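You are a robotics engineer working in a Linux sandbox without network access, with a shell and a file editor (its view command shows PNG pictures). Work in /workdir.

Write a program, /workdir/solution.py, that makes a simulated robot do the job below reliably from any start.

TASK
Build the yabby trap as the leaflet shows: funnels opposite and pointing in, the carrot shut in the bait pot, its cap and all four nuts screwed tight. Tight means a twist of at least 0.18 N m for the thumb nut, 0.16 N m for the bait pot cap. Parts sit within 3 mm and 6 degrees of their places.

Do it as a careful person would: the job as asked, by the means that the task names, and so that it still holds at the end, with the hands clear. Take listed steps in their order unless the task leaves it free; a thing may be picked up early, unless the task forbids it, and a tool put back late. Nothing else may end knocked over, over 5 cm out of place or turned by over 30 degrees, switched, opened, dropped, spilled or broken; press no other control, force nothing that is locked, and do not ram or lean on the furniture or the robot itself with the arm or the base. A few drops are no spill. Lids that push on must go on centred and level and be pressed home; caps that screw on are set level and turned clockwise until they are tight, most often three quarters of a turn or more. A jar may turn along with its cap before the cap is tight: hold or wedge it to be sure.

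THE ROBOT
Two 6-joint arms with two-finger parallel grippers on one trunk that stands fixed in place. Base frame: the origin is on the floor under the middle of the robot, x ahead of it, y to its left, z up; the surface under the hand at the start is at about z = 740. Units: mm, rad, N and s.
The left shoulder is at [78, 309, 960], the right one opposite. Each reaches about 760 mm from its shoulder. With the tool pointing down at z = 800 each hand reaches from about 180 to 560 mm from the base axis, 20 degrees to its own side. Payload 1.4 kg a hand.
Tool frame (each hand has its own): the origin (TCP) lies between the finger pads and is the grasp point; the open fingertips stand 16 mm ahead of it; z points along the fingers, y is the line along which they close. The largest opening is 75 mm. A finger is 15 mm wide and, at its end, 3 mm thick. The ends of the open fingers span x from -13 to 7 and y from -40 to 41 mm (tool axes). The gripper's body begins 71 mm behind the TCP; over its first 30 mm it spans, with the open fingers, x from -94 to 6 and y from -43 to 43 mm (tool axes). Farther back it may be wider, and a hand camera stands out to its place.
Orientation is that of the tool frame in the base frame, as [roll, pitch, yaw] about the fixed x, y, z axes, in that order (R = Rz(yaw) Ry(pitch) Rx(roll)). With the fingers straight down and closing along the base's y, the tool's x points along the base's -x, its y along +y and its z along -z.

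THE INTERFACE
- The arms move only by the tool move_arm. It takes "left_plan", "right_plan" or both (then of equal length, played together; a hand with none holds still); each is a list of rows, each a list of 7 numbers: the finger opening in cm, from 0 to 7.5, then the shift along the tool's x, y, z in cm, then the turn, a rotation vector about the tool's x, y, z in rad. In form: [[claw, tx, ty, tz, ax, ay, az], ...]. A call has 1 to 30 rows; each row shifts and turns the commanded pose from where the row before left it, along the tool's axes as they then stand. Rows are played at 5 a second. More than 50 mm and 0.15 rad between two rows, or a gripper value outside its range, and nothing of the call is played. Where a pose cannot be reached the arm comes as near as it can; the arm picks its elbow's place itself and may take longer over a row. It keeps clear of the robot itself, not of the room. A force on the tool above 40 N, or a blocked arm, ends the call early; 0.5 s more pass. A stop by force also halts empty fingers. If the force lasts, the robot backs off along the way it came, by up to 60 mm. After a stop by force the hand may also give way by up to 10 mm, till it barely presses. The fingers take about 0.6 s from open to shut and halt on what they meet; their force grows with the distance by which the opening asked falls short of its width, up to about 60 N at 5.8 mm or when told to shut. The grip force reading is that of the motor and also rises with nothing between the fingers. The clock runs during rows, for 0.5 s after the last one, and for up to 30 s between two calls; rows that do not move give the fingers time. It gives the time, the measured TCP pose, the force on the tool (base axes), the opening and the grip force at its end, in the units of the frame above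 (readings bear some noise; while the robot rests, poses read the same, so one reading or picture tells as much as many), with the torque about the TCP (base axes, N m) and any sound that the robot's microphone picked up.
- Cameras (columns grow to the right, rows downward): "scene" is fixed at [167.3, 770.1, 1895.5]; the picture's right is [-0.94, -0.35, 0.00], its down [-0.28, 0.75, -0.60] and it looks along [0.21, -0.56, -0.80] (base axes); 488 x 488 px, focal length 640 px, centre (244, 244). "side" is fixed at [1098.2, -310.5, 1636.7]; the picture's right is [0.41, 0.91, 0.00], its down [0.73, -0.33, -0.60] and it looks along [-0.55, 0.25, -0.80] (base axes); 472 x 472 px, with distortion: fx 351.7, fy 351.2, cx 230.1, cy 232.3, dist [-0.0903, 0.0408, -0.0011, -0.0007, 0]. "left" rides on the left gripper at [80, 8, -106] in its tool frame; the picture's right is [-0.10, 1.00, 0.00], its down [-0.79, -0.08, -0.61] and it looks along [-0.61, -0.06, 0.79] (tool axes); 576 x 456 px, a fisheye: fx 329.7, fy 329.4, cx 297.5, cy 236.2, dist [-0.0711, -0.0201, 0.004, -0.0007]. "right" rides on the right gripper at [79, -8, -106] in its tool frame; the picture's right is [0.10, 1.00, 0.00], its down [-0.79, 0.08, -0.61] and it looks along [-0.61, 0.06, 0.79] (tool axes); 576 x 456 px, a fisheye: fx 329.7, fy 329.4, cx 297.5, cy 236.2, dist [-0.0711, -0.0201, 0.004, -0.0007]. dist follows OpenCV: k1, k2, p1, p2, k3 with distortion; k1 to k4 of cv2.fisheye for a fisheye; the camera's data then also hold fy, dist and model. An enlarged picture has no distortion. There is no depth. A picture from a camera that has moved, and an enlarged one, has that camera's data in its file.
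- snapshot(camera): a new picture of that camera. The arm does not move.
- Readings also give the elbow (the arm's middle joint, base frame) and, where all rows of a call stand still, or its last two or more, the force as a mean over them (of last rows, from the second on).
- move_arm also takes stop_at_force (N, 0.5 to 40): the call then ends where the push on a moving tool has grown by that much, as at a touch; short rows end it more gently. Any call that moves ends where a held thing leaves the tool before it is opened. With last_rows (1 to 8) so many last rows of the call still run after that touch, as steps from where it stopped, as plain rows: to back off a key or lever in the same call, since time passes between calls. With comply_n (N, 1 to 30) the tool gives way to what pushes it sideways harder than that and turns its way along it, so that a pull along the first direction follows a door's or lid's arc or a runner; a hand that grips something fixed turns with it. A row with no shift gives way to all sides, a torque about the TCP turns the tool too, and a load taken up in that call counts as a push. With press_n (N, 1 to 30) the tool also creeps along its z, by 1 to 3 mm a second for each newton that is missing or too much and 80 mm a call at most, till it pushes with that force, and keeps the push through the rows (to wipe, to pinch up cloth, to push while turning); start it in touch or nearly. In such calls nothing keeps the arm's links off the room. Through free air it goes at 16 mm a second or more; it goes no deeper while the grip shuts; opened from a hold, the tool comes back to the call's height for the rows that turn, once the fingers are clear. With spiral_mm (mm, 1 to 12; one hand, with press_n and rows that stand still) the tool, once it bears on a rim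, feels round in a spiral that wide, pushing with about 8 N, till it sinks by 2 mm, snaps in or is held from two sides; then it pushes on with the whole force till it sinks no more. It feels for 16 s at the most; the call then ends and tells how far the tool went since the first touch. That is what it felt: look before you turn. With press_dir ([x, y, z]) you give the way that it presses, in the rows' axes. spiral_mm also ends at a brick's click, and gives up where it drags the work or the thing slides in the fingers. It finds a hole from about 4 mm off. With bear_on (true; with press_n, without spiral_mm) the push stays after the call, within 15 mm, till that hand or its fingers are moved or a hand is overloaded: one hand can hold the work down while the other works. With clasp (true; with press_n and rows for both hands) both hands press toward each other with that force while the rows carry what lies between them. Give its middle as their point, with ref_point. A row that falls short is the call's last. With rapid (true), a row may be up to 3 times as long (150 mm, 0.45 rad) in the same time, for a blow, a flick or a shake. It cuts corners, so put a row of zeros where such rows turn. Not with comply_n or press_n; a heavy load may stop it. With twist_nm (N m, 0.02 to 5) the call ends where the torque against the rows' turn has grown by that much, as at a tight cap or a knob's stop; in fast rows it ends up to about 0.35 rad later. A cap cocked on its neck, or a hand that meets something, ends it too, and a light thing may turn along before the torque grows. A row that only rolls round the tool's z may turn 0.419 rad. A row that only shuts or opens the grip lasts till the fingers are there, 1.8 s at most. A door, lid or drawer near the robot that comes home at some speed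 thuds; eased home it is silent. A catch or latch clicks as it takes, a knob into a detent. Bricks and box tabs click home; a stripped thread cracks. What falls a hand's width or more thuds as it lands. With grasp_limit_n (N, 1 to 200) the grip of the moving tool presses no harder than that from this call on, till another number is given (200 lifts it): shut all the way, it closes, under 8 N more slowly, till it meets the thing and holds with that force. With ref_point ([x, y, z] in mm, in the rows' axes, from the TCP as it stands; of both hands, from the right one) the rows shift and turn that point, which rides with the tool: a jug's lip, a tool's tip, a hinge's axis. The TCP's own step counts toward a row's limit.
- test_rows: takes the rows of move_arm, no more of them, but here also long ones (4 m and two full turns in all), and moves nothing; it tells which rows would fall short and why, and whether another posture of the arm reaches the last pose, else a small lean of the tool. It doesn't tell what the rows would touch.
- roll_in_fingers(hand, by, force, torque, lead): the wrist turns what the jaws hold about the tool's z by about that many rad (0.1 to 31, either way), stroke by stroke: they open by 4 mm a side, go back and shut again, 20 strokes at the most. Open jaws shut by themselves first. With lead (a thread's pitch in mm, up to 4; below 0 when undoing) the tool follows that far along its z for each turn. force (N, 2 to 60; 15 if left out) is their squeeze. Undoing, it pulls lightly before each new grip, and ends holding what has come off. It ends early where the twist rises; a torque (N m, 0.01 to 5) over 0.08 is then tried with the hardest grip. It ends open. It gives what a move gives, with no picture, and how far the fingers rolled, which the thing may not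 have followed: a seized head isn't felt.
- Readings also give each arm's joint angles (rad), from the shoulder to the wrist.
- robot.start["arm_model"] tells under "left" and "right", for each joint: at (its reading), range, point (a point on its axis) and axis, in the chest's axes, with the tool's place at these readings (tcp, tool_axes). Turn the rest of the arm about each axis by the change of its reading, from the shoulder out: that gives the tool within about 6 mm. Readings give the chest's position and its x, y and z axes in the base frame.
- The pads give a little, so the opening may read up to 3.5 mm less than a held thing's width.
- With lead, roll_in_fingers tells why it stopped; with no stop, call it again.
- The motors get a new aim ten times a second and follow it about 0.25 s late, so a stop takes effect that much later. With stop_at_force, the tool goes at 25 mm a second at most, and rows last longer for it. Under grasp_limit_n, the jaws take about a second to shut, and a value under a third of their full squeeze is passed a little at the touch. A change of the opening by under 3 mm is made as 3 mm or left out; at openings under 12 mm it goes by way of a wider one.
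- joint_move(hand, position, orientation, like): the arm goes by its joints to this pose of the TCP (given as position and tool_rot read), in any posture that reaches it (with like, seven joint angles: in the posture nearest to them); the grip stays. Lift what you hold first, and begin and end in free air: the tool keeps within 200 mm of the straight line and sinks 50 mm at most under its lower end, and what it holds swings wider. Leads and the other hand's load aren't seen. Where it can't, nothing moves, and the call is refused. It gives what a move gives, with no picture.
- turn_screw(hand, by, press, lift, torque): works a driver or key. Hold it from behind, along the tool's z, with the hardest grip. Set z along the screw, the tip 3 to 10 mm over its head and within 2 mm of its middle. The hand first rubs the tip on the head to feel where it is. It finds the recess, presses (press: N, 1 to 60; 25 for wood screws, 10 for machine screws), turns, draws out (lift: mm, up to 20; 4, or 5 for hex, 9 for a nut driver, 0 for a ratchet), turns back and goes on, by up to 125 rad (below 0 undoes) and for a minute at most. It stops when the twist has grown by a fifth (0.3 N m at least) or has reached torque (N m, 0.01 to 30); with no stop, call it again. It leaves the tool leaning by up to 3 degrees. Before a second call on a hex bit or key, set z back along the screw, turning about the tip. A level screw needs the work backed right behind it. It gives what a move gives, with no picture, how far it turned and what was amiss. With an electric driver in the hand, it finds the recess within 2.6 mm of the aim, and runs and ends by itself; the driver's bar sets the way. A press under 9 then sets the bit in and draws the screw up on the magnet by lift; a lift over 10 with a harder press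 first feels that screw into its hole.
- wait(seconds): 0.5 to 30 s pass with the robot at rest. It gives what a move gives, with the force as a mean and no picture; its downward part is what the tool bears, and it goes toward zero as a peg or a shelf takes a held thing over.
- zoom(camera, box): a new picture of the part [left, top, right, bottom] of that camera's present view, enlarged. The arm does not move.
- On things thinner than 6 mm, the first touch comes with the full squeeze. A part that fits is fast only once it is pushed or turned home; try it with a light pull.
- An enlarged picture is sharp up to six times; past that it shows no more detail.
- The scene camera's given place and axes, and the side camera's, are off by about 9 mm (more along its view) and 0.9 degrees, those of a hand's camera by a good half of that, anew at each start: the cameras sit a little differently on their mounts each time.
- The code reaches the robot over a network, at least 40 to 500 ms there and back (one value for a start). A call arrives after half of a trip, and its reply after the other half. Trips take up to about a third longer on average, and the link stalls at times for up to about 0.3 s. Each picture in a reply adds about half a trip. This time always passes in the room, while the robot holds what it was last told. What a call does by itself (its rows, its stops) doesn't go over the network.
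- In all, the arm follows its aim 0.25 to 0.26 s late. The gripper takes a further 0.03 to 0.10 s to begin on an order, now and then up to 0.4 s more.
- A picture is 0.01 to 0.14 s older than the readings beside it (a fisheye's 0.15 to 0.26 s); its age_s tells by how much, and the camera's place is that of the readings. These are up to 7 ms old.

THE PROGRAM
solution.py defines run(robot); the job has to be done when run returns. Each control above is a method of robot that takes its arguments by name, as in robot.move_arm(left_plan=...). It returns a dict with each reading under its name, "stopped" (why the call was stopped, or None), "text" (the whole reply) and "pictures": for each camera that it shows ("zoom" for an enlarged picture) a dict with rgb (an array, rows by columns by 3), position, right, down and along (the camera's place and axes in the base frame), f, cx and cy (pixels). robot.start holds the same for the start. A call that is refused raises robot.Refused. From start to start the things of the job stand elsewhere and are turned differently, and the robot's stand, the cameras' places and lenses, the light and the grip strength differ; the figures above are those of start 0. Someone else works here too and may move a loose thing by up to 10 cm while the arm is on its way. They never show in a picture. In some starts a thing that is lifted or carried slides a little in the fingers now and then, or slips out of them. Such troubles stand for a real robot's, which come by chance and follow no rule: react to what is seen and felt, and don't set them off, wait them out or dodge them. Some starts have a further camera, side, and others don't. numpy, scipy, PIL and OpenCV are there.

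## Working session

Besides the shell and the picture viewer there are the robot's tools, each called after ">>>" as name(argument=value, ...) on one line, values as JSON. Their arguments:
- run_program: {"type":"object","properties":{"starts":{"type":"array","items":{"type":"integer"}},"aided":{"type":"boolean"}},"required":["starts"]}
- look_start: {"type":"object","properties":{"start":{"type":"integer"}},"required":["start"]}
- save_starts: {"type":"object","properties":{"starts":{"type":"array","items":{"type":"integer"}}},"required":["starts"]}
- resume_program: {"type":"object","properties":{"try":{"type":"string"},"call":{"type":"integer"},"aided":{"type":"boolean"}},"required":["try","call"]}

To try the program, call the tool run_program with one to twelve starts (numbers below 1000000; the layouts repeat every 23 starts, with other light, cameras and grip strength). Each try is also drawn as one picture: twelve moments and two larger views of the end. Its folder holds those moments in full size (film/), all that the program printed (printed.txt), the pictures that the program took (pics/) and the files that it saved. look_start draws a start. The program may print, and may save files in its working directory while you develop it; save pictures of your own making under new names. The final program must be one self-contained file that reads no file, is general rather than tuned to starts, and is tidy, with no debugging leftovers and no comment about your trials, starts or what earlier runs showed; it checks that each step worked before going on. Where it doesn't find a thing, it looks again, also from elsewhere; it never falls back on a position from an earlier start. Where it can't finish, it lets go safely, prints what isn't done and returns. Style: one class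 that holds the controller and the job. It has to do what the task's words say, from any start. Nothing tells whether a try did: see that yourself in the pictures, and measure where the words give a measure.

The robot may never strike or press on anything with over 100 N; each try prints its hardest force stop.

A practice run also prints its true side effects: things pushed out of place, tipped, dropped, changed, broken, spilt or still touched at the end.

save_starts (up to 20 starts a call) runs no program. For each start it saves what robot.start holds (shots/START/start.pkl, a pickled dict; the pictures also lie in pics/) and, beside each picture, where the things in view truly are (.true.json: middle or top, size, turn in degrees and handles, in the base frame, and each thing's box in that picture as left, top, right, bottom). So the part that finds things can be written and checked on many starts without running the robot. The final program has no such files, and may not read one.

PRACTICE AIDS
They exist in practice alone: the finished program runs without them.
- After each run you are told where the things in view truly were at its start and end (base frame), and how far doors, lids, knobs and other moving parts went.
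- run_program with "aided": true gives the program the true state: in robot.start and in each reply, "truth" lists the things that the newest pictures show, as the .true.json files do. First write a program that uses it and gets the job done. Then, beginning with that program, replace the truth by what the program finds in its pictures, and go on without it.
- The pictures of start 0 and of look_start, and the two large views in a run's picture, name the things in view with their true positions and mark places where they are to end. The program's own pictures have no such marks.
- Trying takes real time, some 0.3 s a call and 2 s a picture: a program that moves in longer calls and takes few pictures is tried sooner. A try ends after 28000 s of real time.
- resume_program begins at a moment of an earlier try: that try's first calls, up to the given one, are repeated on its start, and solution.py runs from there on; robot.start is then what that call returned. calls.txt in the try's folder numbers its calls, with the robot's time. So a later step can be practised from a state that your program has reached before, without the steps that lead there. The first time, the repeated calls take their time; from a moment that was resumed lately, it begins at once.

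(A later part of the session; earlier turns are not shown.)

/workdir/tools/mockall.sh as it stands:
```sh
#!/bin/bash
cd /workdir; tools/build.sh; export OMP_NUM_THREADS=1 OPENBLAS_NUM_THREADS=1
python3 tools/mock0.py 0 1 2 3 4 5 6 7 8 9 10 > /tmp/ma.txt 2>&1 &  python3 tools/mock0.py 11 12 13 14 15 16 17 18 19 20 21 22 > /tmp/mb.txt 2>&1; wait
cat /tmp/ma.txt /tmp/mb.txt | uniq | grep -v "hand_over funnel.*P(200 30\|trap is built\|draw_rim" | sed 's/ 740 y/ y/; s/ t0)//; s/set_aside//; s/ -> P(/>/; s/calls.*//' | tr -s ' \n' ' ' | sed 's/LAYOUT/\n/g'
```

```bash
cd /workdir; sed -n 200,538p src/a_geometry.py
```

```text
    return np.vstack(rows)


FINGER = finger_balls()
PALM = np.vstack([chain((x, -38, -86), (x, 38, -86), 17, 26) for x in (-10, -33, -56, -79)]
                 + [chain((-44, 0, -115), (-44, 0, -190), 34)])
CAMERA = np.vstack([chain((x, 0, z), (x, 16, z), 8, 17) for x, z in ((88, -108), (95, -117), (86, -124))]
                   + [chain((76, 8, -120), (-10, 0, -133), 8, 16)])
ARM = ((1, chain((0, 0, 150), (0, 0, 264), 48)), (2, chain((-45, 0, 0), (-60, 0, 245), 46)),
       (3, np.array([[-45.0, 0, 74, 42], [0, 0, 74, 40]])))


def hand_balls(hand, gap):
    """Balls that fill a hand, in the tool's axes; the camera's come last."""
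    finger = FINGER + [0, gap / 2, 0, 0]
    return np.vstack([finger, finger * [1, -1, 1, 1], PALM, CAMERA * [1, SIDE[hand], 1, 1]])


def rough_hand_balls(hand, gap):
    """A few large balls that hold a hand."""
    return np.array([[0, 0, 4, gap / 2 + 14], [-15, 0, -25, gap / 2 + 24], [-25, 0, -72, gap / 2 + 38],
                     [-75, 0, -72, gap / 2 + 38], [-44, 0, -140, 42], [-44, 0, -190, 40],
                     [88, 8 * SIDE[hand], -116, 22], [50, 0, -125, 20], [15, 0, -130, 20]])


def above_table(hand, gap, tools):
    """At which tool poses a hand stays off the table."""
    balls = hand_balls(hand, gap)
    return (tools[..., 2, :3] @ balls[:, :3].T - balls[:, 3]).min(-1) + tools[..., 2, 3] > TABLE + 1.5


def carry_balls(pose, balls):
    centres = carry(pose, balls[..., :3])
    return np.concatenate([centres, np.broadcast_to(balls[..., 3:], centres.shape[:-1] + (1,))], -1)


def arm_balls(hand, joints, tool_balls):
    frames = links(hand, joints)
    return np.concatenate([carry_balls(frames[link], balls) for link, balls in ARM + ((6, tool_balls),)], -2)


# ------------------------------------------------------------------ shapes of the parts

SLABS = np.array([[1, 0, 0], [0, 1, 0], [0, 0, 1], [0.7071, 0.7071, 0], [0.7071, -0.7071, 0]])
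ROD_SPAN, ROD_TOP, POST_HEIGHT, WALL_LENGTH, WALL_HEIGHT = 112.0, 142.0, 112.0, 210.0, 105.0
POT_TOP, SOCKET_FLOOR, SOCKET_DEPTH, RIM_THICKNESS, GRIP_HEIGHT = 46.2, 10.0, 6.0, 6.5, 36.0
POST_TOP = SOCKET_FLOOR + POST_HEIGHT
QUARTERS = spin(2, np.arange(4) * PI / 2)
CORNERS = QUARTERS @ shift(ROD_SPAN, ROD_SPAN)
SLOTS = QUARTERS @ shift(0, -ROD_SPAN, 16)
RACK_SLOTS = shift(0, np.array([-79.0, -25.0, 29.0, 83.0]), 8) @ spin(0, 0.04)


def block(low, high, pose=np.eye(4)):
    """A solid: its pose, and its half widths across the five SLABS."""
    half = np.subtract(high, low) / 2
    return pose @ shift(*np.add(low, half)), np.r_[half, [(half[0] + half[1]) * 0.7071] * 2]


def drum(radius, bottom, top, pose=np.eye(4)):
    return pose @ shift(z=(bottom + top) / 2), np.array([radius, radius, (top - bottom) / 2, radius, radius])


def circle(radius, count=24):
    angles = np.arange(count) * 2 * PI / count
    return np.c_[np.cos(angles), np.sin(angles)] * radius * (1 + (PI / count) ** 2 / 3)


def rectangle(half_x, half_y=None):
    return np.array([[1, 1], [-1, 1], [-1, -1], [1, -1]]) * [half_x, half_y or half_x]


def prism(outline, bottom, top, pose=np.eye(4), creases="", parts="tbv"):
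    """Edges of a prism whose outline has the material on its left.

    An edge is five rows: its two ends, the normals of its two faces, and whether it also shows
    between two lit faces.  The letters name the top, the bottom and the upright edges.
    """
    edges, count = [], len(outline)
    along = np.roll(outline, -1, 0) - outline
    normals = np.c_[along[:, 1], -along[:, 0], np.zeros(count)] / length(along)[:, None]
    for i in range(count):
        here, there = outline[i], outline[(i + 1) % count]
        for part, start, end, face in (("t", (*here, top), (*there, top), (0, 0, 1)),
                                       ("b", (*here, bottom), (*there, bottom), (0, 0, -1)),
                                       ("v", (*here, bottom), (*here, top), normals[i - 1])):
            hollow = part == "v" and np.cross(normals[i - 1], normals[i])[2] < 0
            if part in parts and not hollow:
                edges.append([*carry(pose, [start, end]), pose[:3, :3] @ normals[i], pose[:3, :3] @ face,
                              [part in creases] * 3])
    return edges


def shape(edges, solids, colour=None, weight=0.0, leading=((0, 0, 0),)):
    """The model of a part: edges to see it by, solids and balls that fill it, and the points that enter first."""
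    balls = []
    for pose, half in solids:
        radius = min(max(half[:3].min(), 7.0), 14.0)
        axes = [np.linspace(-span, span, int(span / radius + 1.9)) for span in np.maximum(half[:3] - radius, 0)]
        centres = carry(pose, list(itertools.product(*axes)))
        balls.append(np.c_[centres, np.full(len(centres), radius)])
    return SimpleNamespace(edges=np.array(edges, float), solids=solids, colour=colour, weight=weight,
                           leading=np.array(leading, float),
                           balls=np.vstack(balls) if balls else np.zeros((0, 4)))


def joined(whole, part, pose):
    """A shape with another one added at a pose."""
    edges = part.edges.copy()
    edges[:, :2], edges[:, 2:4] = carry(pose, edges[:, :2]), edges[:, 2:4] @ pose[:3, :3].T
    solids = whole.solids + [(pose @ solid, half) for solid, half in part.solids]
    return shape(np.vstack([whole.edges, edges]), solids)


def base_shape():
    edges = (prism(rectangle(127), 0, 16, creases="t") + prism(rectangle(100)[::-1], 6, 16, creases="t", parts="t")
             + prism(circle(21.6), 22, POT_TOP, parts="tv")
             + prism(circle(17.6)[::-1], 6, POT_TOP, creases="t", parts="t"))
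    solids = [drum(21.6, 0, POT_TOP), block((-100, -100, 0), (100, 100, 6))]
    for quarter, corner in zip(QUARTERS, CORNERS):
        edges += prism(circle(3, 12), 22, ROD_TOP - 1, corner, parts="v")
        edges += prism(circle(2, 8), 0, ROD_TOP, corner, creases="t", parts="t")
        solids += [block((100, -127, 0), (127, 127, 16), quarter), drum(3, 16, ROD_TOP, corner)]
    return shape(edges, solids)


def post_shape():
    face = [(11, -2.5, 0), (6, -2.5, 0), (6, 2.5, 0), (11, 2.5, 0), (11, 11, 0)]
    outline = carry(QUARTERS, face).reshape(-1, 3)[:, :2]
    edges = (prism(outline, 0, POST_HEIGHT, creases="tb")
             + prism(rectangle(3.5)[::-1], 0, POST_HEIGHT, creases="tb", parts="tb"))
    return shape(edges, [block((-11, -11, 0), (11, 11, POST_HEIGHT))], weight=1.0)


def wall_shape(funnel):
    solids = [block((-WALL_LENGTH / 2, -2, 0), (WALL_LENGTH / 2, 2, WALL_HEIGHT))]
    if funnel:
        solids.append(drum(35, 0, 20, shift(z=WALL_HEIGHT / 2) @ spin(0, -PI / 2)))
    return shape(prism(rectangle(WALL_LENGTH / 2, 1.75), 0, WALL_HEIGHT), solids, "green", 0.5,
                 [(end * WALL_LENGTH / 2, 0, 0) for end in (-1, 1)])


def rack_shape():
    """The rack, which is seen by the four walls that stand in it."""
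    edges = [edge for slot in RACK_SLOTS for edge in prism(rectangle(WALL_LENGTH / 2, 1.75), 0, WALL_HEIGHT, slot)]
    solids = [block((-85, -102, 0), (85, 106, 8))] + [block((x, -95, 8), (x + 20, 99, 28)) for x in (-82, 62)]
    return shape(edges, solids, "green")


def rim_shape():
    along_x = shift(z=GRIP_HEIGHT) @ spin(1, PI / 2)
    edges = prism(rectangle(125), 0, RIM_THICKNESS) + prism(rectangle(99)[::-1], 0, RIM_THICKNESS)
    solids = [drum(13, -28, 28, along_x), drum(3, -108, 108, along_x)]
    for quarter in QUARTERS:
        solids.append(block((99, -125, 0), (125, 125, RIM_THICKNESS), quarter))
    solids += [drum(4, RIM_THICKNESS, GRIP_HEIGHT, shift(x)) for x in (-109, 109)]
    return shape(edges, solids, None, 2.0, CORNERS[:, :3, 3])


def leaflet_shape():
    """A board of the size A3 that leans back on its foot."""
    lean = spin(1, PI / 6)
    return shape(prism(rectangle(1, 210), 0, 297, lean),
                 [block((-1, -210, 0), (3, 210, 297), lean), block((0, -210, 0), (190, 210, 1))])


def lathe(profile, pose=np.eye(4), count=36):
    """Outline edges of a convex body turned from (radius, height) pairs that rise."""
    profile = np.array([(0, profile[0][1]), *profile, (0, profile[-1][1])], float)
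    slope = np.diff(profile, axis=0)
    normals = np.c_[slope[:, 1], np.zeros(len(slope)), -slope[:, 0]] / length(slope)[:, None]
    corners = np.c_[profile[:, 0] * (1 + (PI / count) ** 2 / 3), np.zeros(len(profile)), profile[:, 1]]
    edges, none = [], np.zeros(3)
    for k in range(count):
        before, here, middle, there = pose @ spin(2, (k + np.array([-0.5, 0, 0.5, 1])) * 2 * PI / count)
        points, faces = carry(here, corners), normals @ middle[:3, :3].T
        for i in range(1, len(profile) - 1):
            edges.append([points[i], carry(there, corners)[i], faces[i - 1], faces[i], none])
            if i < len(profile) - 2:
                edges.append([points[i], points[i + 1], before[:3, :3] @ normals[i], faces[i], none])
    return edges


def round_shape(profile, colour, weight):
    radius, height = np.max(profile, 0)
    return shape(lathe(profile), [drum(radius, 0, height)], colour, weight)


def fingers_shape(gap):
    """The outlines of the two fingers as the hand's own camera sees them."""
    edges = []
    for side in (-1, 1):
        outer = np.c_[7.87 + (16 - FINGER_Z) * 0.011, gap / 2 + FINGER_THICKNESS, FINGER_Z]
        inner = np.array([[-50, gap / 2 + 1.94, -33.2], [-5.36, gap / 2 - 0.81, 14.9], [7.87, gap / 2 - 0.81, 14.9]])
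        for line, outward in ((outer, side), (inner, -side)):
            line = line * [1, side, 1]
            edges += [[start, end, (-1, outward * 0.01, 1), (1, 0, -1), (1, 1, 1)] for start, end in zip(line, line[1:])]
    return shape(edges, [])


SHAPES = {"base": base_shape(), "post": post_shape(), "mesh wall": wall_shape(False),
          "funnel wall": wall_shape(True), "rack": rack_shape(), "rim": rim_shape(), "leaflet": leaflet_shape(),
          "fingers": fingers_shape(75),
          "nut": round_shape(((13.1, 2.4), (13.1, 12.4)), "brass", 0.4),
          "cap": round_shape(((25.9, 0), (25.9, 22.7), (24.2, 24.4)), "orange", 0.2),
          "carrot": round_shape(((13.0, 0), (14.6, 9.4), (14.5, 47.5), (13.6, 48.6)), "orange", 0.3)}
KIT = {"base": 1, "rack": 1, "leaflet": 1, "rim": 1, "cap": 1, "carrot": 1, "nut": 4, "post": 4,
       "mesh wall": 2, "funnel wall": 2}
ROUND = ("nut", "cap", "carrot")
# Radius and half height of the parts that can topple, and the tilts from which they fall back upright.
TOPPLING = {"nut": (13.1, 6.2, (0, 0.35, 0.7)), "cap": (25.9, 12.2, (0, 0.35, 0.6)),
            "carrot": (14.5, 24.3, (0, 0.17)), "post": (11.0, POST_HEIGHT / 2, (0,))}
TRUNK = (block((-70, -440, 770), (160, 440, 862)), drum(45, 860, 1900),
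         drum(62, 860, 990, shift(60, 300)), drum(62, 860, 990, shift(60, -300)))
SQUARE = block((-127, -127, 0), (127, 127, ROD_TOP))
LAYER = block((-200, -900, TABLE), (1000, 900, TABLE + ROD_TOP))


def tilted(kind, tilt):
    """The pose of a part that touches the table at a tilt, with its middle over the origin."""
    radius, middle, _ = TOPPLING.get(kind, (0, 0, ()))
    return shift(z=radius * abs(math.sin(tilt)) + middle * abs(math.cos(tilt))) @ spin(1, tilt) @ shift(z=-middle)


def room_between(solids, balls, far=45.0):
    """The least room, up to a far limit, between the solids and the balls (last two axes)."""
    flat = balls.reshape(-1, 4)
    room = np.full(len(flat), far)
    for pose, half in solids:
        extent = np.abs(pose[:3, :3]) @ half[:3] + far
        near = np.flatnonzero(flat[:, 2] - flat[:, 3] < pose[2, 3] + extent[2])
        for axis in (1, 0):
            near = near[np.abs(flat[near, axis] - pose[axis, 3]) - flat[near, 3] < extent[axis]]
        if len(near):
            beyond = np.abs((flat[near, :3] - pose[:3, 3]) @ (pose[:3, :3] @ SLABS.T)) - half
            distance = np.maximum(length(np.maximum(beyond[:, :3], 0)), beyond.max(1))
            room[near] = np.minimum(room[near], distance - flat[near, 3])
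    return room.reshape(balls.shape[:-1]).min(-1)


def room_to_balls(others, balls):
    """The least room between two sets of balls; the second may have further leading axes."""
    square = ((balls[..., :3] ** 2).sum(-1)[..., None] - 2 * balls[..., :3] @ others[:, :3].T
              + (others[:, :3] ** 2).sum(-1))
    return (np.sqrt(np.maximum(square, 0)) - others[:, 3] - balls[..., 3:]).min((-1, -2))


def hidden(points, solids, balls):
    """Which points (camera axes) lie behind the solids or the balls."""
    distance = length(points)
    rays = points / distance[:, None]
    depth = rays @ balls[:, :3].T
    aside = length(balls[:, :3]) ** 2 - depth ** 2
    covered = ((aside < balls[:, 3] ** 2) & (depth > 0) & (depth < distance[:, None] + balls[:, 3] / 2)).any(1)
    for pose, half in solids:
        normals = pose[:3, :3] @ SLABS.T
        inner = half - 0.4
        if half[3] == half[0]:
            inner = inner * [0.92, 0.92, 1, 0.92, 0.92]
        rate, middle = rays @ normals + 1e-9, pose[:3, 3] @ normals
        first, second = (middle - inner) / rate, (middle + inner) / rate
        enter, leave = np.minimum(first, second).max(1), np.maximum(first, second).min(1)
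        covered |= (enter < leave) & (leave > 0) & (enter < distance)
    return covered


# ------------------------------------------------------------------ how the parts are held and where they go

PAD = np.array([[1.0, 0.0, 9.0]])
BACK_OFF = 60.0
UPRIGHT_REACH = 438.0
SLIDE = (0.01, 0.03, 0.01, 1.0, 0.1, 2.0)  # sigmas of a part's creep in the fingers
NUDGE = (0, 0, 0.002, 0.5, 0.5, 0)  # sigmas of the base's creep on the table
STRAY = (0.001, 0.001, 0.002, 0.4, 0.4, 0.15)  # sigmas of what the filter may miss about a standing part
ON_ROD = (0.004, 0.004, 0.26, 0.5, 0.5, 3.5)  # sigmas of a post that may not be in its socket
RACKED = (0.04, 0.002, 0.006, 2, 1.5, 0.7)  # sigmas of a wall's place in its slot of the rack
ALL_ROUND, BOTH_WAYS = np.arange(24) * PI / 12, (0, PI)
TILTS = np.radians([0, 10, 20, 30, 37, 44, 50])
WALL_PINCH = WALL_HEIGHT - 9


def grasps(points, yaws, tilts, best_tilt=None, leans=(0.0,)):
    """Tool poses in a part's axes that put the pads on one of the points (x, z, cost), and their costs."""
    rows = np.array([(*point, yaw, tilt, lean) for point in points for yaw in yaws for tilt in tilts for lean in leans])
    x, z, cost, yaw, tilt, lean = rows.T
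    poses = spin(2, yaw) @ shift(x, 0, z) @ spin(0, lean) @ spin(1, -tilt) @ DOWN @ shift(*-PAD[0])
    return poses, cost + 2 * lean ** 2 + (0 if best_tilt is None else 2 * (tilt - best_tilt) ** 2)


def hold(grasp_set, width, opening, lift, squeeze=200, clear_of=()):
    """A way to hold a part: the grasps, the fingers' gap on it and before it, and how far it is first lifted."""
    poses, costs = grasp_set
    hands = np.vstack([hand_balls(hand, opening) for hand in SIDE])
    room = np.min([room_between(clear_of, carry_balls(poses @ shift(z=-back), hands)) for back in (0, 30, 60)], 0)
    return SimpleNamespace(grasps=poses[room > 6], costs=(costs + 3 / room)[room > 6], width=width, opening=opening,
                           lift=lift, squeeze=squeeze)


def by_the_tips(usual):
    """A hold with the part nearer to the ends of the fingers, which reaches a little farther."""
    return SimpleNamespace(**dict(vars(usual), grasps=usual.grasps @ shift(4.5, 0, -5.4)))


def seats(places, height, yaws, contact, sinks=0.0):
    """Place by place, the poses on the base at which a part is let go.

    With them go the height at which it first touches and how far it sinks afterwards.
    """
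    poses = (places @ shift(z=height))[:, None] @ spin(2, np.array(yaws, float))
    return SimpleNamespace(places=poses, contact=contact, rise=contact + 25 - poses[0, 0, 2, 3], sinks=sinks)


WALL_HOLD = hold(grasps([(x, WALL_PINCH, abs(x) / 80) for x in (0, -25, 25, -50, -70)], BOTH_WAYS, TILTS[:6], 0.35),
                 3, 26, 45)
HOLDS = {"nut": hold(grasps([(0, 10, 0), (0, 12.2, 0.3)], ALL_ROUND, TILTS, 0), 24, 48, 35),
         "cap": hold(grasps([(0, 17, 0)], ALL_ROUND, TILTS, 0), 51, 75, 35),
         "upright cap": hold(grasps([(0, 17, 0)], ALL_ROUND, [0], 0), 51, 75, 35),
         "carrot": hold(grasps([(0, 45, 0)], ALL_ROUND, TILTS, 0), 28, 54, 35, 20),
         "post": hold(grasps([(0, 80, 0), (0, 95, 0.2), (0, 105, 0.5)], ALL_ROUND[::6], np.r_[TILTS, 0.98, 1.08], 0.45),
                      22, 48, 30),
         "mesh wall": WALL_HOLD, "funnel wall": WALL_HOLD,
         "give wall": hold(grasps([(-70, WALL_PINCH, 0)], BOTH_WAYS, TILTS[4:5], 0), 3, 26, 45),
         "take wall": hold(grasps([(-50, WALL_PINCH, 0)], BOTH_WAYS, TILTS[5:6], 0), 3, 30, 0),
         "rim": hold(grasps([(x, GRIP_HEIGHT, abs(x) / 60) for x in (0, -10)], BOTH_WAYS, TILTS[:6], 0.2,
                            np.radians(np.arange(-50, 51, 10))), 25, 48, 30),
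         "wire": hold(grasps([(x, GRIP_HEIGHT - 1, 0) for x in (-60, -80)], BOTH_WAYS, TILTS, 0.5), 5, 34, 0),
         "base": hold(grasps([(0, 36, 0)], ALL_ROUND, TILTS, 0.5), 43, 75, 0, clear_of=SHAPES["base"].solids[1:])}
ANY_TILT = np.radians(np.arange(-180, 180, 2.5))
RIGHTING = {kind: hold(grasps([(0, z, 0) for z in heights], BOTH_WAYS, ANY_TILT), HOLDS[kind].width,
                       HOLDS[kind].opening, 35, HOLDS[kind].squeeze)
            for kind, heights in (("nut", (0.2, 7.4, 12.2)), ("cap", (8, 17)), ("carrot", (35,)), ("post", (80,)))}
MIDDLE = np.eye(4)[None]
# In the leaflet's order.  The rim's handle runs along the funnel walls.
SEATS = {"carrot": seats(MIDDLE, 20, ALL_ROUND, POT_TOP), "cap": seats(MIDDLE, 43, ALL_ROUND, POT_TOP, 5),
         "post": seats(CORNERS, SOCKET_FLOOR, ALL_ROUND[::6], ROD_TOP),
         "mesh wall": seats(SLOTS[1::2], 0, BOTH_WAYS, POST_TOP), "funnel wall": seats(SLOTS[::2], 0, [0], POST_TOP),
         "rim": seats(MIDDLE, POST_TOP, BOTH_WAYS, ROD_TOP), "nut": seats(CORNERS, 135.5, ALL_ROUND, ROD_TOP, 5.5)}
THREADS = {"nut": SimpleNamespace(pitch=1.0, tight=360.0, grasp=grasps([(0, 11.5, 0)], [0], [0], 0)[0][0]),
           "cap": SimpleNamespace(pitch=4.0, tight=280.0, grasp=grasps([(0, 17, 0)], [0], [0], 0)[0][0])}
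```

```bash
cd /workdir; (tools/mockall.sh > /tmp/mockall.out 2>&1 &); ls runs/042_start299 | head -30; cat tools/drops.py; cat tools/dev.py; cat tools/full.py; cat /tmp/w5.py
```

```text
calls.txt
drops.pkl
end.pkl
film
film.png
fits
log.txt
pics
printed.txt
s53.pkl
solution.py
import sys; sys.path.insert(0,'/workdir/tools')
from dev import *
def run(robot):
    s=Dev(robot); s.persist(s.survey); rnd=np.random.default_rng(int(s.pose(s.base)[0,3]*1000)); site=on_table(325,0); lost=[]; shots=[]
    order=[]
    for kind,n in (('nut',2),('cap',1),('carrot',1),('post',2),('mesh wall',1),('funnel wall',1)):
        ps=[p for p in s.parts if p.kind==kind]; order+=[ps[i] for i in rnd.permutation(len(ps))[:n]]
    for p in order:
        seat=SEATS[p.kind]; goals=(site@seat.places).reshape(-1,4,4); known=s.base.known
        if 'wall' in p.kind: goals=np.vstack([goals,goals@spin(2,PI)])
        c=s.choose_grasp(p,HOLDS[p.kind],shift(z=170)@goals[::max(1,len(goals)//16)],10) or s.choose_grasp(p,HOLDS[p.kind],s.pose(p)[None],10)
        if c is None: continue
        try:
            s.take(p,c); s.drop_in=rows=int(rnd.integers(3,13)); start=s.pose(p)
            s.slide(c.hand,shift(z=c.hold.lift)@s.tool(c.hand))
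            s.go(c.hand,s.holding_at(c.hand,c.goal)); s.grip(c.hand,0.0,rows=14)
        except Setback as e:
            s.log('DROP',p.kind,e); s.drop_in=None
            if s.arms[c.hand].load is not None: continue
            lost.append((p.kind,p.local[:3,3].tolist(),rows,s.tool(c.hand)[2,3]))
            s.grip(c.hand,c.hold.opening,grasp_limit_n=200); s.slide(c.hand,shift(z=60)@s.tool(c.hand)); p.known=True; p.local=shift(x=2000)@p.local
    for kind,hint,*_ in lost:
        h=min(SIDE,key=lambda h:out_from(h,shift(*hint))); s.arms[h].claw=75.
        for d in ((270,420),(170,260)):
            try:
                for t in s.viewpoints(h,np.array(hint),d)[0][:30]:
                    if t[2,3]>900 and s.travel(h,t):
                        pic=s.picture(h); s.measure(pic,s.base,.55); shots.append((kind,hint,{k:v for k,v in pic.items() if k!='features'},s.pose(s.cameras[h]))); break
            except Setback: pass
    for h in SIDE: s.rest(h)
    for c in set(s.cameras)-set(SIDE):
        pic=s.picture(c); shots.append((None,None,pic,s.pose(s.cameras[c])))
    pickle.dump(dict(lost=lost,shots=shots),open('drops.pkl','wb')); s.save('end')
    for l in lost: print(l[0],np.round(l[1][:2]),l[2],round(l[3]))
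"""development wrapper: logging, overlays, truth"""
import sys,os,pickle,time,copy,functools,traceback
import trap
trap.cv2.setNumThreads(1)
from trap import *
np.set_printoptions(precision=1,suppress=True,linewidth=220)
KIND={'yabby trap base':'base','corner post':'post','mesh wall':'mesh wall','funnel wall':'funnel wall','carrot chunk':'carrot','top rim':'rim','thumb nut':'nut','bait pot cap':'cap'}
def overlay(picture,fit,s=1):
    im=np.ascontiguousarray(picture['rgb']).copy()
    if s!=1: im=cv2.resize(im,None,fx=s,fy=s,interpolation=cv2.INTER_CUBIC)
    if fit is not None:
        for u,a in zip(fit.pixels,fit.agrees):
            cv2.circle(im,(int((u[0]+.5)*s*8-4),int((u[1]+.5)*s*8-4)),10,(0,255,0) if a>.4 else (255,0,255),-1,cv2.LINE_AA,3)
    return im
_fit=trap.fit_edges
LAST={}
def logged_fit(picture,model,expected,spread,scenery):
    t=time.process_time(); fit=_fit(picture,model,expected,spread,scenery); LAST.update(fit=fit,expected=expected,spread=spread,scenery=scenery,t=time.process_time()-t); return fit
trap.fit_edges=logged_fit
LOG=[None]
def brief(v):
    if isinstance(v,Body): return v.kind+'@%d,%d'%tuple(ME[0].pose(v)[:2,3])
    if isinstance(v,np.ndarray):
        if v.shape==(4,4): return 'P(%.0f %.0f %.0f y%.0f t%.0f)'%(*v[:3,3],np.degrees(heading(v)),np.degrees(np.arccos(min(1,abs(v[2,2])))))
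        return str(v.ravel()) if v.size<=12 else 'A%s'%(v.shape,)
    if isinstance(v,SimpleNamespace):
        if hasattr(v,'grasp'): return 'choice(%s tilt %.0f at %s goal %s cost %.2f)'%(v.hand,np.degrees(np.arccos(-v.grasp[2,2])),v.grasp[:3,3],brief(getattr(v,'goal',None)),getattr(v,'cost',0))
        return 'ns'
    if isinstance(v,(list,tuple)): return '['+' '.join(map(brief,v))+']'
    if isinstance(v,float): return '%.2f'%v
    if callable(v): return v.__name__
    return str(v)
ME=[None]
class Dev(TrapBuilder):
    drop_in=None; nfit=0; ncall=0; dump=True; depth=0; saving=True; check=True
    def __init__(s,robot):
        ME[0]=s; super().__init__(robot)
    def log(s,*a):
        if LOG[0] is None: LOG[0]=open('log.txt','w',buffering=1)
        print('%4d %4.0f'%(s.ncall,s.reply['time']),' '*s.depth,*a,file=LOG[0])
    def call(s,control,**k):
        s.ncall+=1; key=[n for n in k if n.endswith('_plan') and s.arms[n[:-5]].load is not None]
        if s.drop_in is not None and key and len(k[key[0]])>s.drop_in:
            h=key[0][:-5]; rows=(k[key[0]]+[[0]*7]*3)[:s.drop_in+3]
            rows=[[min(7.5,s.arms[h].gap/10+1.2) if i>=s.drop_in else row[0],*row[1:]] for i,row in enumerate(rows)]
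            super().call(control,**{key[0]:rows+[[rows[-1][0]]+[0]*6]*2}); s.ncall+=1
            super().call(control,**{key[0]:[[0]*7]*2}); s.drop_in=None; r='INJECTED the held thing left the tool'
        else:
            if s.drop_in is not None and key: s.drop_in-=len(k[key[0]])
            r=super().call(control,**k)
        if r: s.log('STOPPED',control,r)
        extra=[l for l in s.reply['text'].split('\n') if l and not l.startswith(('left','right','chest','time'))]
        extra=[l for l in extra if not l.startswith(('stops so far','stopped in'))]+[l for l in s.reply['text'].split('\n') if 'reach' in l and l not in extra]
        if extra: s.log('TEXT',*extra)
        return r
    def picture(s,camera,box=None):
        s.ncall+=1; p=super().picture(camera,box); p['n']=s.ncall; return p
    def match(s,picture,body):
        fit=super().match(picture,body); s.nfit+=1
        txt='none' if fit is None else 'match %.2f level %.2f n %d surprise %.1f stout %.1f move %s'%(fit.match,fit.level_match,fit.points,fit.surprise,fit.stout,twist(inverse(LAST['expected'])@fit.pose)*[57.3,57.3,57.3,1,1,1])
        s.log('fit %d %s %s %s%s'%(s.nfit,picture['camera'],body.kind,txt,' LOW' if fit is not None and (fit.match<.45 or fit.surprise>6) else ''))
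        if s.dump:
            os.makedirs('fits',exist_ok=True); h=picture['camera']; n=picture.get('n',0)
            if not os.path.exists('fits/p%d%s.pkl'%(n,h)):
                pic={k:v for k,v in picture.items() if k not in('features','rgb')}; pic['jpg']=cv2.imencode('.jpg',np.ascontiguousarray(picture['rgb']),[1,93,cv2.IMWRITE_JPEG_SAMPLING_FACTOR,cv2.IMWRITE_JPEG_SAMPLING_FACTOR_444])[1]
                pickle.dump(pic,open('fits/p%d%s.pkl'%(n,h),'wb'))
            pickle.dump(dict(pic='p%d%s'%(n,h),kind=body.kind,built=[(p.kind,p.seat) for p in s.parts if p.done],camera=s.pose(s.cameras[h]),world=s.pose(body),**LAST),open('fits/%d.pkl'%s.nfit,'wb'))
        return fit
    def show(s,h,tag=''):
        a=s.arms[h]; r=s.reply
        s.log(tag,h[0],'tcp',s.tool(h)[:3,3],'lag',np.round((a.aim-a.joints)*1000).astype(int),'F',r[h+'_force'],'T',r[h+'_ft_torque'],'gap',r[h+'_finger_gap'],r[h+'_grip_force'])
    def follow(s,hand,path,*a,**k):
        r=super().follow(hand,path,*a,**k)
        if not k.get('free',True): s.show(hand,'pushed miss %s'%(links(hand,s.true_joints(hand))[6]-links(hand,np.array(path)[-1])[6])[:3,3])
        return r
    def grip(s,hand,claw,*a,**k):
        r=super().grip(hand,claw,*a,**k); s.show(hand,'grip %.0f'%claw); return r
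    def survey(s):
        if s.table_depth is None: super().survey()
    def persist(s,step,*a):
        r=super().persist(step,*a)
        if s.saving: s.save('s%d'%s.ncall)
        return r
    def state(s):
        for h,a in s.arms.items(): s.log(h,'root',twist(shift(-60,-300*SIDE[h],-960)@s.pose(a.root))*[1e3,1e3,1e3,1,1,1],'off',a.errors[0]*1000,'flex',a.errors[2]*1000,'back',a.errors[3]*1000,'sag',a.sag*1000,'tool',twist(a.tool.local)*[1e3,1e3,1e3,1,1,1],'mount',twist(inverse(a.mount)@s.cameras[h].local)*[1e3,1e3,1e3,1,1,1])
    def beliefs(s):
        out=[]
        for p in s.parts:
            e=p.shape.edges[:,:2].reshape(-1,3); c=carry(s.pose(p),[(e.min(0)+e.max(0))/2])[0]
            out.append((p.kind,p.known,c.tolist(),float(np.degrees(heading(s.pose(p))))))
        return out
    def save(s,name='state'):
        d={k:v for k,v in s.__dict__.items() if k not in('robot',)}; d['reply']={k:v for k,v in s.reply.items() if k!='pictures'}
        d['lenses']={c:{k:v for k,v in p.items() if k!='features'} for c,p in s.lenses.items()}; d['beliefs_']=s.beliefs()
        pickle.dump(d,open(name+'.pkl','wb')); s.log('SAVED',name); s.state()
    @classmethod
    def load(cls,robot,path):
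        s=cls.__new__(cls); s.__dict__.update(pickle.load(open(path,'rb'))); s.robot=robot; ME[0]=s; s.depth=0
        for b in s.bodies: b.shape=SHAPES.get(b.kind)
        for p in s.parts:
            if p.done and p.kind!='carrot': s.base.shape=joined(s.base.shape,p.shape,shift(z=-SEATS[p.kind].sinks)@p.seat)
        return s
def wrap_method(name):
    def method(s,*a,**k):
        s.log('>',name,*map(brief,a),*['%s=%s'%(n,brief(v)) for n,v in k.items()]); s.depth+=1; t=time.process_time()
        try: r=getattr(super(Dev,s),name)(*a,**k)
        except Setback as e:
            s.depth-=1; s.log('<',name,'SETBACK',e); raise
        s.depth-=1; t=time.process_time()-t
        if r is not None or t>3: s.log('<',name,brief(r),'cpu %.0f'%t if t>3 else '')
        return r
    method.__name__=name; setattr(Dev,name,method)
for name in 'look look_out search confirm calibrate rest go view take release put_down set_aside plan_haul haul hand_over wiggle aim_at lower insert stands_twist screw height_over_seat place_base draw_rim_nearer fetch mount recover put_away recheck lose tap_in thread_on rock_in turn_over press_again'.split():
    if hasattr(TrapBuilder,name): wrap_method(name)
def load_fit(run,n):
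    d=pickle.load(open(f'{run}/fits/{n}.pkl','rb'))
    if isinstance(d['pic'],str): d['pic']=pickle.load(open(f"{run}/fits/{d['pic']}.pkl",'rb'))
    d['pic']['rgb']=cv2.imdecode(d['pic']['jpg'],1); return d
import sys; sys.path.insert(0,'/workdir/tools')
from dev import *
def run(robot):
    s=Dev(robot); s.build(); print(s.ncall, 'calls', round(s.reply['time']), 's; cpu', round(time.process_time()))
import sys,glob; sys.path.insert(0,'/workdir/tools')
from dev import *
ims=[]
for r in sorted(glob.glob('/workdir/runs/042_*')):
    d=pickle.load(open(r+'/drops.pkl','rb'))
    sh=[s for s in d['shots'] if s[0] and 'wall' in s[0]]
    for s in (sh[0],sh[2]) if len(sh)>2 else sh[:2]:
        im=cv2.resize(s[2]['rgb'],(400,317),interpolation=cv2.INTER_AREA); cv2.putText(im,r[-3:]+' '+s[0],(5,18),0,.55,(255,255,0),2); ims.append(im)
c=4
while len(ims)%c: ims.append(ims[0]*0)
cv2.imwrite('/workdir/v/z.png',np.vstack([np.hstack(ims[i:i+c]) for i in range(0,len(ims),c)])[...,::-1])
```

```bash
cd /workdir; for r in runs/042_*; do echo $r; cat $r/printed.txt | head -40 | cut -c1-200; done | head -120; grep -l "left the tool" runs/0[34]*/log.txt | head -20
```

```text
runs/042_start299
nut [ 493. -247.] 6 828
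nut [358.   8.] 4 796
cap [ 399. -167.] 10 871
carrot [ 445. -327.] 9 886
post [640. 423.] 6 930
post [395. 196.] 9 926
mesh wall [608. 102.] 11 1016
funnel wall [444. 221.] 12 983
runs/042_start300
nut [285.  85.] 10 954
nut [311.  -4.] 8 881
cap [379. -73.] 8 867
carrot [ 626. -354.] 7 839
post [599. 451.] 12 1012
post [558. 582.] 9 961
mesh wall [540. 336.] 10 1004
funnel wall [497. 400.] 3 897
runs/042_start301
nut [332. -46.] 10 943
nut [ 272. -155.] 8 869
cap [382. -93.] 11 903
carrot [ 491. -225.] 10 877
post [403. 239.] 10 910
post [413. 310.] 11 936
mesh wall [613. 211.] 9 1004
funnel wall [561. 330.] 8 948
runs/042_start303
nut [ 486. -237.] 5 794
nut [ 486. -397.] 10 861
cap [ 401. -374.] 5 800
carrot [ 583. -249.] 10 936
post [531. 468.] 3 860
post [492. 249.] 12 984
mesh wall [501. 131.] 6 896
funnel wall [498. 228.] 7 940
runs/042_start305
nut [ 389. -302.] 5 797
nut [ 338. -133.] 6 826
cap [ 405. -539.] 4 803
carrot [ 463. -166.] 12 901
post [394. 268.] 7 901
post [605. 413.] 8 967
mesh wall [554. 202.] 6 897
funnel wall [576. 428.] 12 974
runs/042_start307
nut [ 476. -290.] 12 900
nut [ 386. -352.] 5 796
cap [325.  -0.] 12 981
carrot [ 446. -252.] 7 851
post [357. 464.] 10 940
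post [616. 512.] 5 896
mesh wall [591. 282.] 8 973
funnel wall [570. 448.] 3 897
runs/042_start310
nut [427.  84.] 6 825
nut [334. -80.] 10 950
cap [ 460. -187.] 5 802
carrot [ 388. -125.] 8 878
post [659. 537.] 6 906
post [538. 560.] 12 1042
mesh wall [469. 283.] 4 897
funnel wall [481. 448.] 8 952
runs/042_start311
nut [ 662. -430.] 4 795
nut [338. -17.] 9 907
cap [380. -97.] 10 890
carrot [ 468. -399.] 7 844
post [478. 564.] 7 953
post [751. 329.] 11 1000
mesh wall [529. 240.] 5 893
funnel wall [534. 346.] 3 898
runs/034_start304/log.txt
runs/035_start309/log.txt
runs/035_start313/log.txt
runs/041_start328/log.txt
runs/041_start345/log.txt
runs/042_start299/log.txt
runs/042_start300/log.txt
runs/042_start301/log.txt
runs/042_start303/log.txt
runs/042_start305/log.txt
runs/042_start307/log.txt
runs/042_start310/log.txt
runs/042_start311/log.txt
```

```bash
cd /workdir; for f in $(grep -l "left the tool" runs/0[234]*/log.txt | grep -v 042_); do echo $f; grep -B6 "left the tool" $f | grep -v INJECT | grep "left the tool\|> \|grip" | cut -c1-170 | head -14; done 2>/dev/null | head -90
```

```text
runs/034_start304/log.txt
  67   94      > go right P(355 -52 819 y-135 t0) P(355 -52 789 y-135 t0) P(355 -52 759 y-135 t0) P(355 -52 794 y-135 t0)
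  73  111      grip 0 r tcp [354.7 -51.7 759. ] lag [ 5 16  1 -5  0  7] F [1.0, -0.4, 1.6] T [0.02, 0.01, 0.01] gap 23.0 50.9
  74  112     > put_down right P(340 -180 740 y-23 t0)
  74  112      > go right P(341 -180 794 y-158 t0) P(341 -180 759 y-158 t0)
  75  114       STOPPED move_arm stopped in row 7 (right hand): the held thing left the tool; the commanded pose is now the measured one
  75  114       TEXT heard: thud stopped in row 7 (right hand): the held thing left the tool; the commanded pose is now the measured one
runs/035_start309/log.txt
  54   98      grip 0 l tcp [362.7   3.6 759.2] lag [ 1 14 -7  0 -2  0] F [1.2, -1.0, 1.4] T [0.02, 0.02, -0.01] gap 24.8 56.4
  55  100     > put_down left P(340 220 740 y46 t0)
  55  100      > go left P(342 220 795 y-179 t0) P(342 220 760 y-179 t0)
  56  102       STOPPED move_arm stopped in row 6 (left hand): the held thing left the tool; the commanded pose is now the measured one
runs/035_start313/log.txt
 492  850     grip 0 r tcp [ 727.3 -274.2  782.3] lag [  2  11 -20  11   4  -1] F [1.7, -0.1, -0.1] T [0.0, -0.12, 0.01] gap 25.3 50.0
 493  852   > insert right
 493  852    > go right P(312 18 950 y173 t41) P(312 18 925 y173 t41) P(312 18 905 y173 t41)
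 494  854     STOPPED move_arm stopped in row 5 (right hand): the held thing left the tool; the commanded pose is now the measured one
 868 1756    > take nut@315,-346 choice(right tilt 10 at [-0.6  0.1 19. ] goal P(204 137 876 y75 t0) cost 1.55)
 868 1756     > go right P(305 -344 818 y165 t10) P(310 -345 789 y165 t10) P(315 -347 759 y165 t10) P(315 -347 794 y165 t10)
 880 1774     grip 0 r tcp [ 310.8 -346.2  759.5] lag [  4  11   1 -31  -1   8] F [-2.1, -0.4, 5.6] T [0.03, 0.03, -0.03] gap 23.4 50.2
 881 1776    STOPPED move_arm stopped in row 5 (right hand): the held thing left the tool; the commanded pose is now the measured one
runs/041_start328/log.txt
 433  800     > search
 433  800    > take funnel wall@563,368 choice(left tilt 37 at [-74.6   0.  103.8] goal P(333 112 756 y-179 t0) cost -0.42)
 433  800     > go left P(453 361 900 y179 t37) P(471 362 876 y179 t37) P(489 364 852 y179 t37) P(489 364 897 y179 t37)
 438  814     grip 0 l tcp [489.4 371.8 852.4] lag [  0   6   1 -12  -6   5] F [-3.5, -0.7, 0.5] T [0.09, -0.04, 0.0] gap 2.4 52.6
 439  816    STOPPED move_arm stopped in row 6 (left hand): the held thing left the tool; the commanded pose is now the measured one
runs/041_start345/log.txt
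  48   78    > set_aside nut@357,9 A(21, 4, 4)
  48   78     > take nut@357,9 choice(left tilt 0 at [ 0.7 -0.7 19. ] goal P(320 200 740 y-0 t0) cost 1.64)
  48   78      > go left P(359 8 819 y135 t0) P(359 8 789 y135 t0) P(359 8 759 y135 t0) P(359 8 794 y135 t0)
  53   92      grip 0 l tcp [358.3   8.  759.3] lag [  3  10  10 -10   2   0] F [-3.7, 3.5, 2.6] T [-0.06, 0.03, 0.01] gap 23.1 60.4
  54   94     STOPPED move_arm stopped in row 6 (left hand): the held thing left the tool; the commanded pose is now the measured one
```

```bash
cd /workdir; grep -h "Setback\|Stopped" runs/03[4-9]*/printed.txt runs/041*/printed.txt | sort | uniq -c | sort -rn | head -30; grep -h "fit .* wall match" runs/041*/log.txt | awk '{for(i=1;i<=NF;i++) if($i=="match") print int($(i+1)*10)/10}' | sort | uniq -c; cat /tmp/mockall.out
```

```text
     27 Setback: the nut did not go in.
     16 Setback: the post cannot be brought to its seat.
     15 Setback: the nut is not where it was.
     13 Setback: the nut is nowhere to be seen.
     10 Setback: the base cannot be drawn nearer.
      9 Setback: the post has been moved.
      8 Setback: the post stands 6 mm too high.
      8 Setback: the nut is out of reach.
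      7 Setback: the rim is nowhere to be seen.
      7 Setback: the funnel wall is nowhere to be seen.
      6 Setback: the post is nowhere to be seen.
      6 Setback: the base does not stay where it is needed.
      4 Setback: the nut slipped out of the fingers.
      4 Setback: the cap has toppled where it cannot be righted.
      3 Setback: the post is not where it was.
      3 Setback: the mesh wall did not go in.
      3 Setback: the carrot is not where it was.
      2 Stopped because the post cannot be brought to its seat. Not done: rim, nut, nut, nut, nut, post, mesh wall, mesh wall, funnel wall, funnel wall.
      2 Stopped because the nut did not go in. Not done: nut, nut.
      2 Setback: the right arm was stopped on its way.
      2 Setback: the post stands 4 mm too high.
      2 Setback: the nut is not seen in its seat.
      2 Setback: the mesh wall is not where it was.
      2 Setback: the fingers missed the cap.
      2 Setback: the cap is not seen in its seat.
      1 trap.Setback: the rim is not where it was
      1 Stopped because the rim is nowhere to be seen. Not done: rim, cap, carrot, nut, nut, nut, nut, post, post, post, post, mesh wall, mesh wall, funnel wall, funnel wall.
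      1 Stopped because the post stands 6 mm too high. Not done: rim, nut, nut, nut, nut, post, post, post, post, mesh wall, mesh wall, funnel wall, funnel wall.
      1 Stopped because the post is nowhere to be seen. Not done: rim, nut, nut, nut, nut, post, post, mesh wall, mesh wall, funnel wall, funnel wall.
      1 Stopped because the nut is out of reach. Not done: nut.
      1 0.3
      7 0.4
     18 0.5
     21 0.6
     98 0.7
    210 0.8
    326 0.9
      3 1

 0 Setback: there is no way to draw the base nearer. Stopped because there is no way to draw the base nearer. Not done: rim, cap, carrot, nut, nut, nut, nut, post, post, post, post, mesh wall, mesh wall, funnel wall, funnel wall. 
 1 Setback: there is no way to draw the base nearer. Stopped because there is no way to draw the base nearer. Not done: rim, cap, carrot, nut, nut, nut, nut, post, post, post, post, mesh wall, mesh wall, funnel wall, funnel wall. 
 2 nut@368,-115>420 -200 y107 haul base@610,52>330 12 y-2 
 3 Setback: there is no way to draw the base nearer. Stopped because there is no way to draw the base nearer. Not done: rim, cap, carrot, nut, nut, nut, nut, post, post, post, post, mesh wall, mesh wall, funnel wall, funnel wall. 
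 4 Setback: there is no way to draw the base nearer. Stopped because there is no way to draw the base nearer. Not done: rim, cap, carrot, nut, nut, nut, nut, post, post, post, post, mesh wall, mesh wall, funnel wall, funnel wall. 
 5 Setback: there is no way to draw the base nearer. Stopped because there is no way to draw the base nearer. Not done: rim, cap, carrot, nut, nut, nut, nut, post, post, post, post, mesh wall, mesh wall, funnel wall, funnel wall. 
 6 Setback: there is no way to draw the base nearer. Stopped because there is no way to draw the base nearer. Not done: rim, cap, carrot, nut, nut, nut, nut, post, post, post, post, mesh wall, mesh wall, funnel wall, funnel wall. 
 7 Setback: there is no way to draw the base nearer. Stopped because there is no way to draw the base nearer. Not done: rim, cap, carrot, nut, nut, nut, nut, post, post, post, post, mesh wall, mesh wall, funnel wall, funnel wall. 
 8 Setback: there is no way to draw the base nearer. Stopped because there is no way to draw the base nearer. Not done: rim, cap, carrot, nut, nut, nut, nut, post, post, post, post, mesh wall, mesh wall, funnel wall, funnel wall. 
 9 rim@594,-134>594 -134 y103 False nut@277,-70>440 -280 y139 rim@594,-134>594 -134 y103 False nut@338,207>340 400 y69 rim@594,-134>594 -134 y103 False nut@361,-115>360 560 y-118 rim@594,-134>594 -134 y103 False Setback: the base cannot be drawn nearer. rim@594,-134>594 -134 y103 False Setback: the base cannot be drawn nearer. rim@594,-134>594 -134 y103 False Setback: the base cannot be drawn nearer. rim@594,-134>594 -134 y103 False Setback: the base cannot be drawn nearer. rim@594,-134>594 -134 y103 False Setback: the base cannot be drawn nearer. rim@594,-134>594 -134 y103 False Setback: the base cannot be drawn nearer. rim@594,-134>594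 -134 y103 False Setback: the base cannot be drawn nearer. rim@594,-134>594 -134 y103 False Setback: the base cannot be drawn nearer. Stopped because the base cannot be drawn nearer. Not done: rim, cap, carrot, nut, nut, nut, nut, post, post, post, post, mesh wall, mesh wall, funnel wall, funnel wall. 
 10 Setback: there is no way to draw the base nearer. Stopped because there is no way to draw the base nearer. Not done: rim, cap, carrot, nut, nut, nut, nut, post, post, post, post, mesh wall, mesh wall, funnel wall, funnel wall. 
 11 Setback: there is no way to draw the base nearer. Stopped because there is no way to draw the base nearer. Not done: rim, cap, carrot, nut, nut, nut, nut, post, post, post, post, mesh wall, mesh wall, funnel wall, funnel wall. 
 12 Setback: there is no way to draw the base nearer. Stopped because there is no way to draw the base nearer. Not done: rim, cap, carrot, nut, nut, nut, nut, post, post, post, post, mesh wall, mesh wall, funnel wall, funnel wall. 
 13 Setback: there is no way to draw the base nearer. Stopped because there is no way to draw the base nearer. Not done: rim, cap, carrot, nut, nut, nut, nut, post, post, post, post, mesh wall, mesh wall, funnel wall, funnel wall. 
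 14 Setback: there is no way to draw the base nearer. Stopped because there is no way to draw the base nearer. Not done: rim, cap, carrot, nut, nut, nut, nut, post, post, post, post, mesh wall, mesh wall, funnel wall, funnel wall. 
 15 Setback: there is no way to draw the base nearer. Stopped because there is no way to draw the base nearer. Not done: rim, cap, carrot, nut, nut, nut, nut, post, post, post, post, mesh wall, mesh wall, funnel wall, funnel wall. 
 16 Setback: there is no way to draw the base nearer. Stopped because there is no way to draw the base nearer. Not done: rim, cap, carrot, nut, nut, nut, nut, post, post, post, post, mesh wall, mesh wall, funnel wall, funnel wall. 
 17 Setback: there is no way to draw the base nearer. Stopped because there is no way to draw the base nearer. Not done: rim, cap, carrot, nut, nut, nut, nut, post, post, post, post, mesh wall, mesh wall, funnel wall, funnel wall. 
 18 Setback: there is no way to draw the base nearer. Stopped because there is no way to draw the base nearer. Not done: rim, cap, carrot, nut, nut, nut, nut, post, post, post, post, mesh wall, mesh wall, funnel wall, funnel wall. 
 19 cap@497,-134>400 -240 y7 haul base@301,7>325 -6 y-0 nut@543,-369>360 -300 y-62 haul rim@767,-253>607 -253 y-5 
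 20 Setback: there is no way to draw the base nearer. Stopped because there is no way to draw the base nearer. Not done: rim, cap, carrot, nut, nut, nut, nut, post, post, post, post, mesh wall, mesh wall, funnel wall, funnel wall. 
 21 Setback: there is no way to draw the base nearer. Stopped because there is no way to draw the base nearer. Not done: rim, cap, carrot, nut, nut, nut, nut, post, post, post, post, mesh wall, mesh wall, funnel wall, funnel wall. 
 22 Setback: there is no way to draw the base nearer. Stopped because there is no way to draw the base nearer. Not done: rim, cap, carrot, nut, nut, nut, nut, post, post, post, post, mesh wall, mesh wall, funnel wall, funnel wall. 
```

```bash
cd /workdir; python3 /tmp/w5.py
```

```text
(no output)
```

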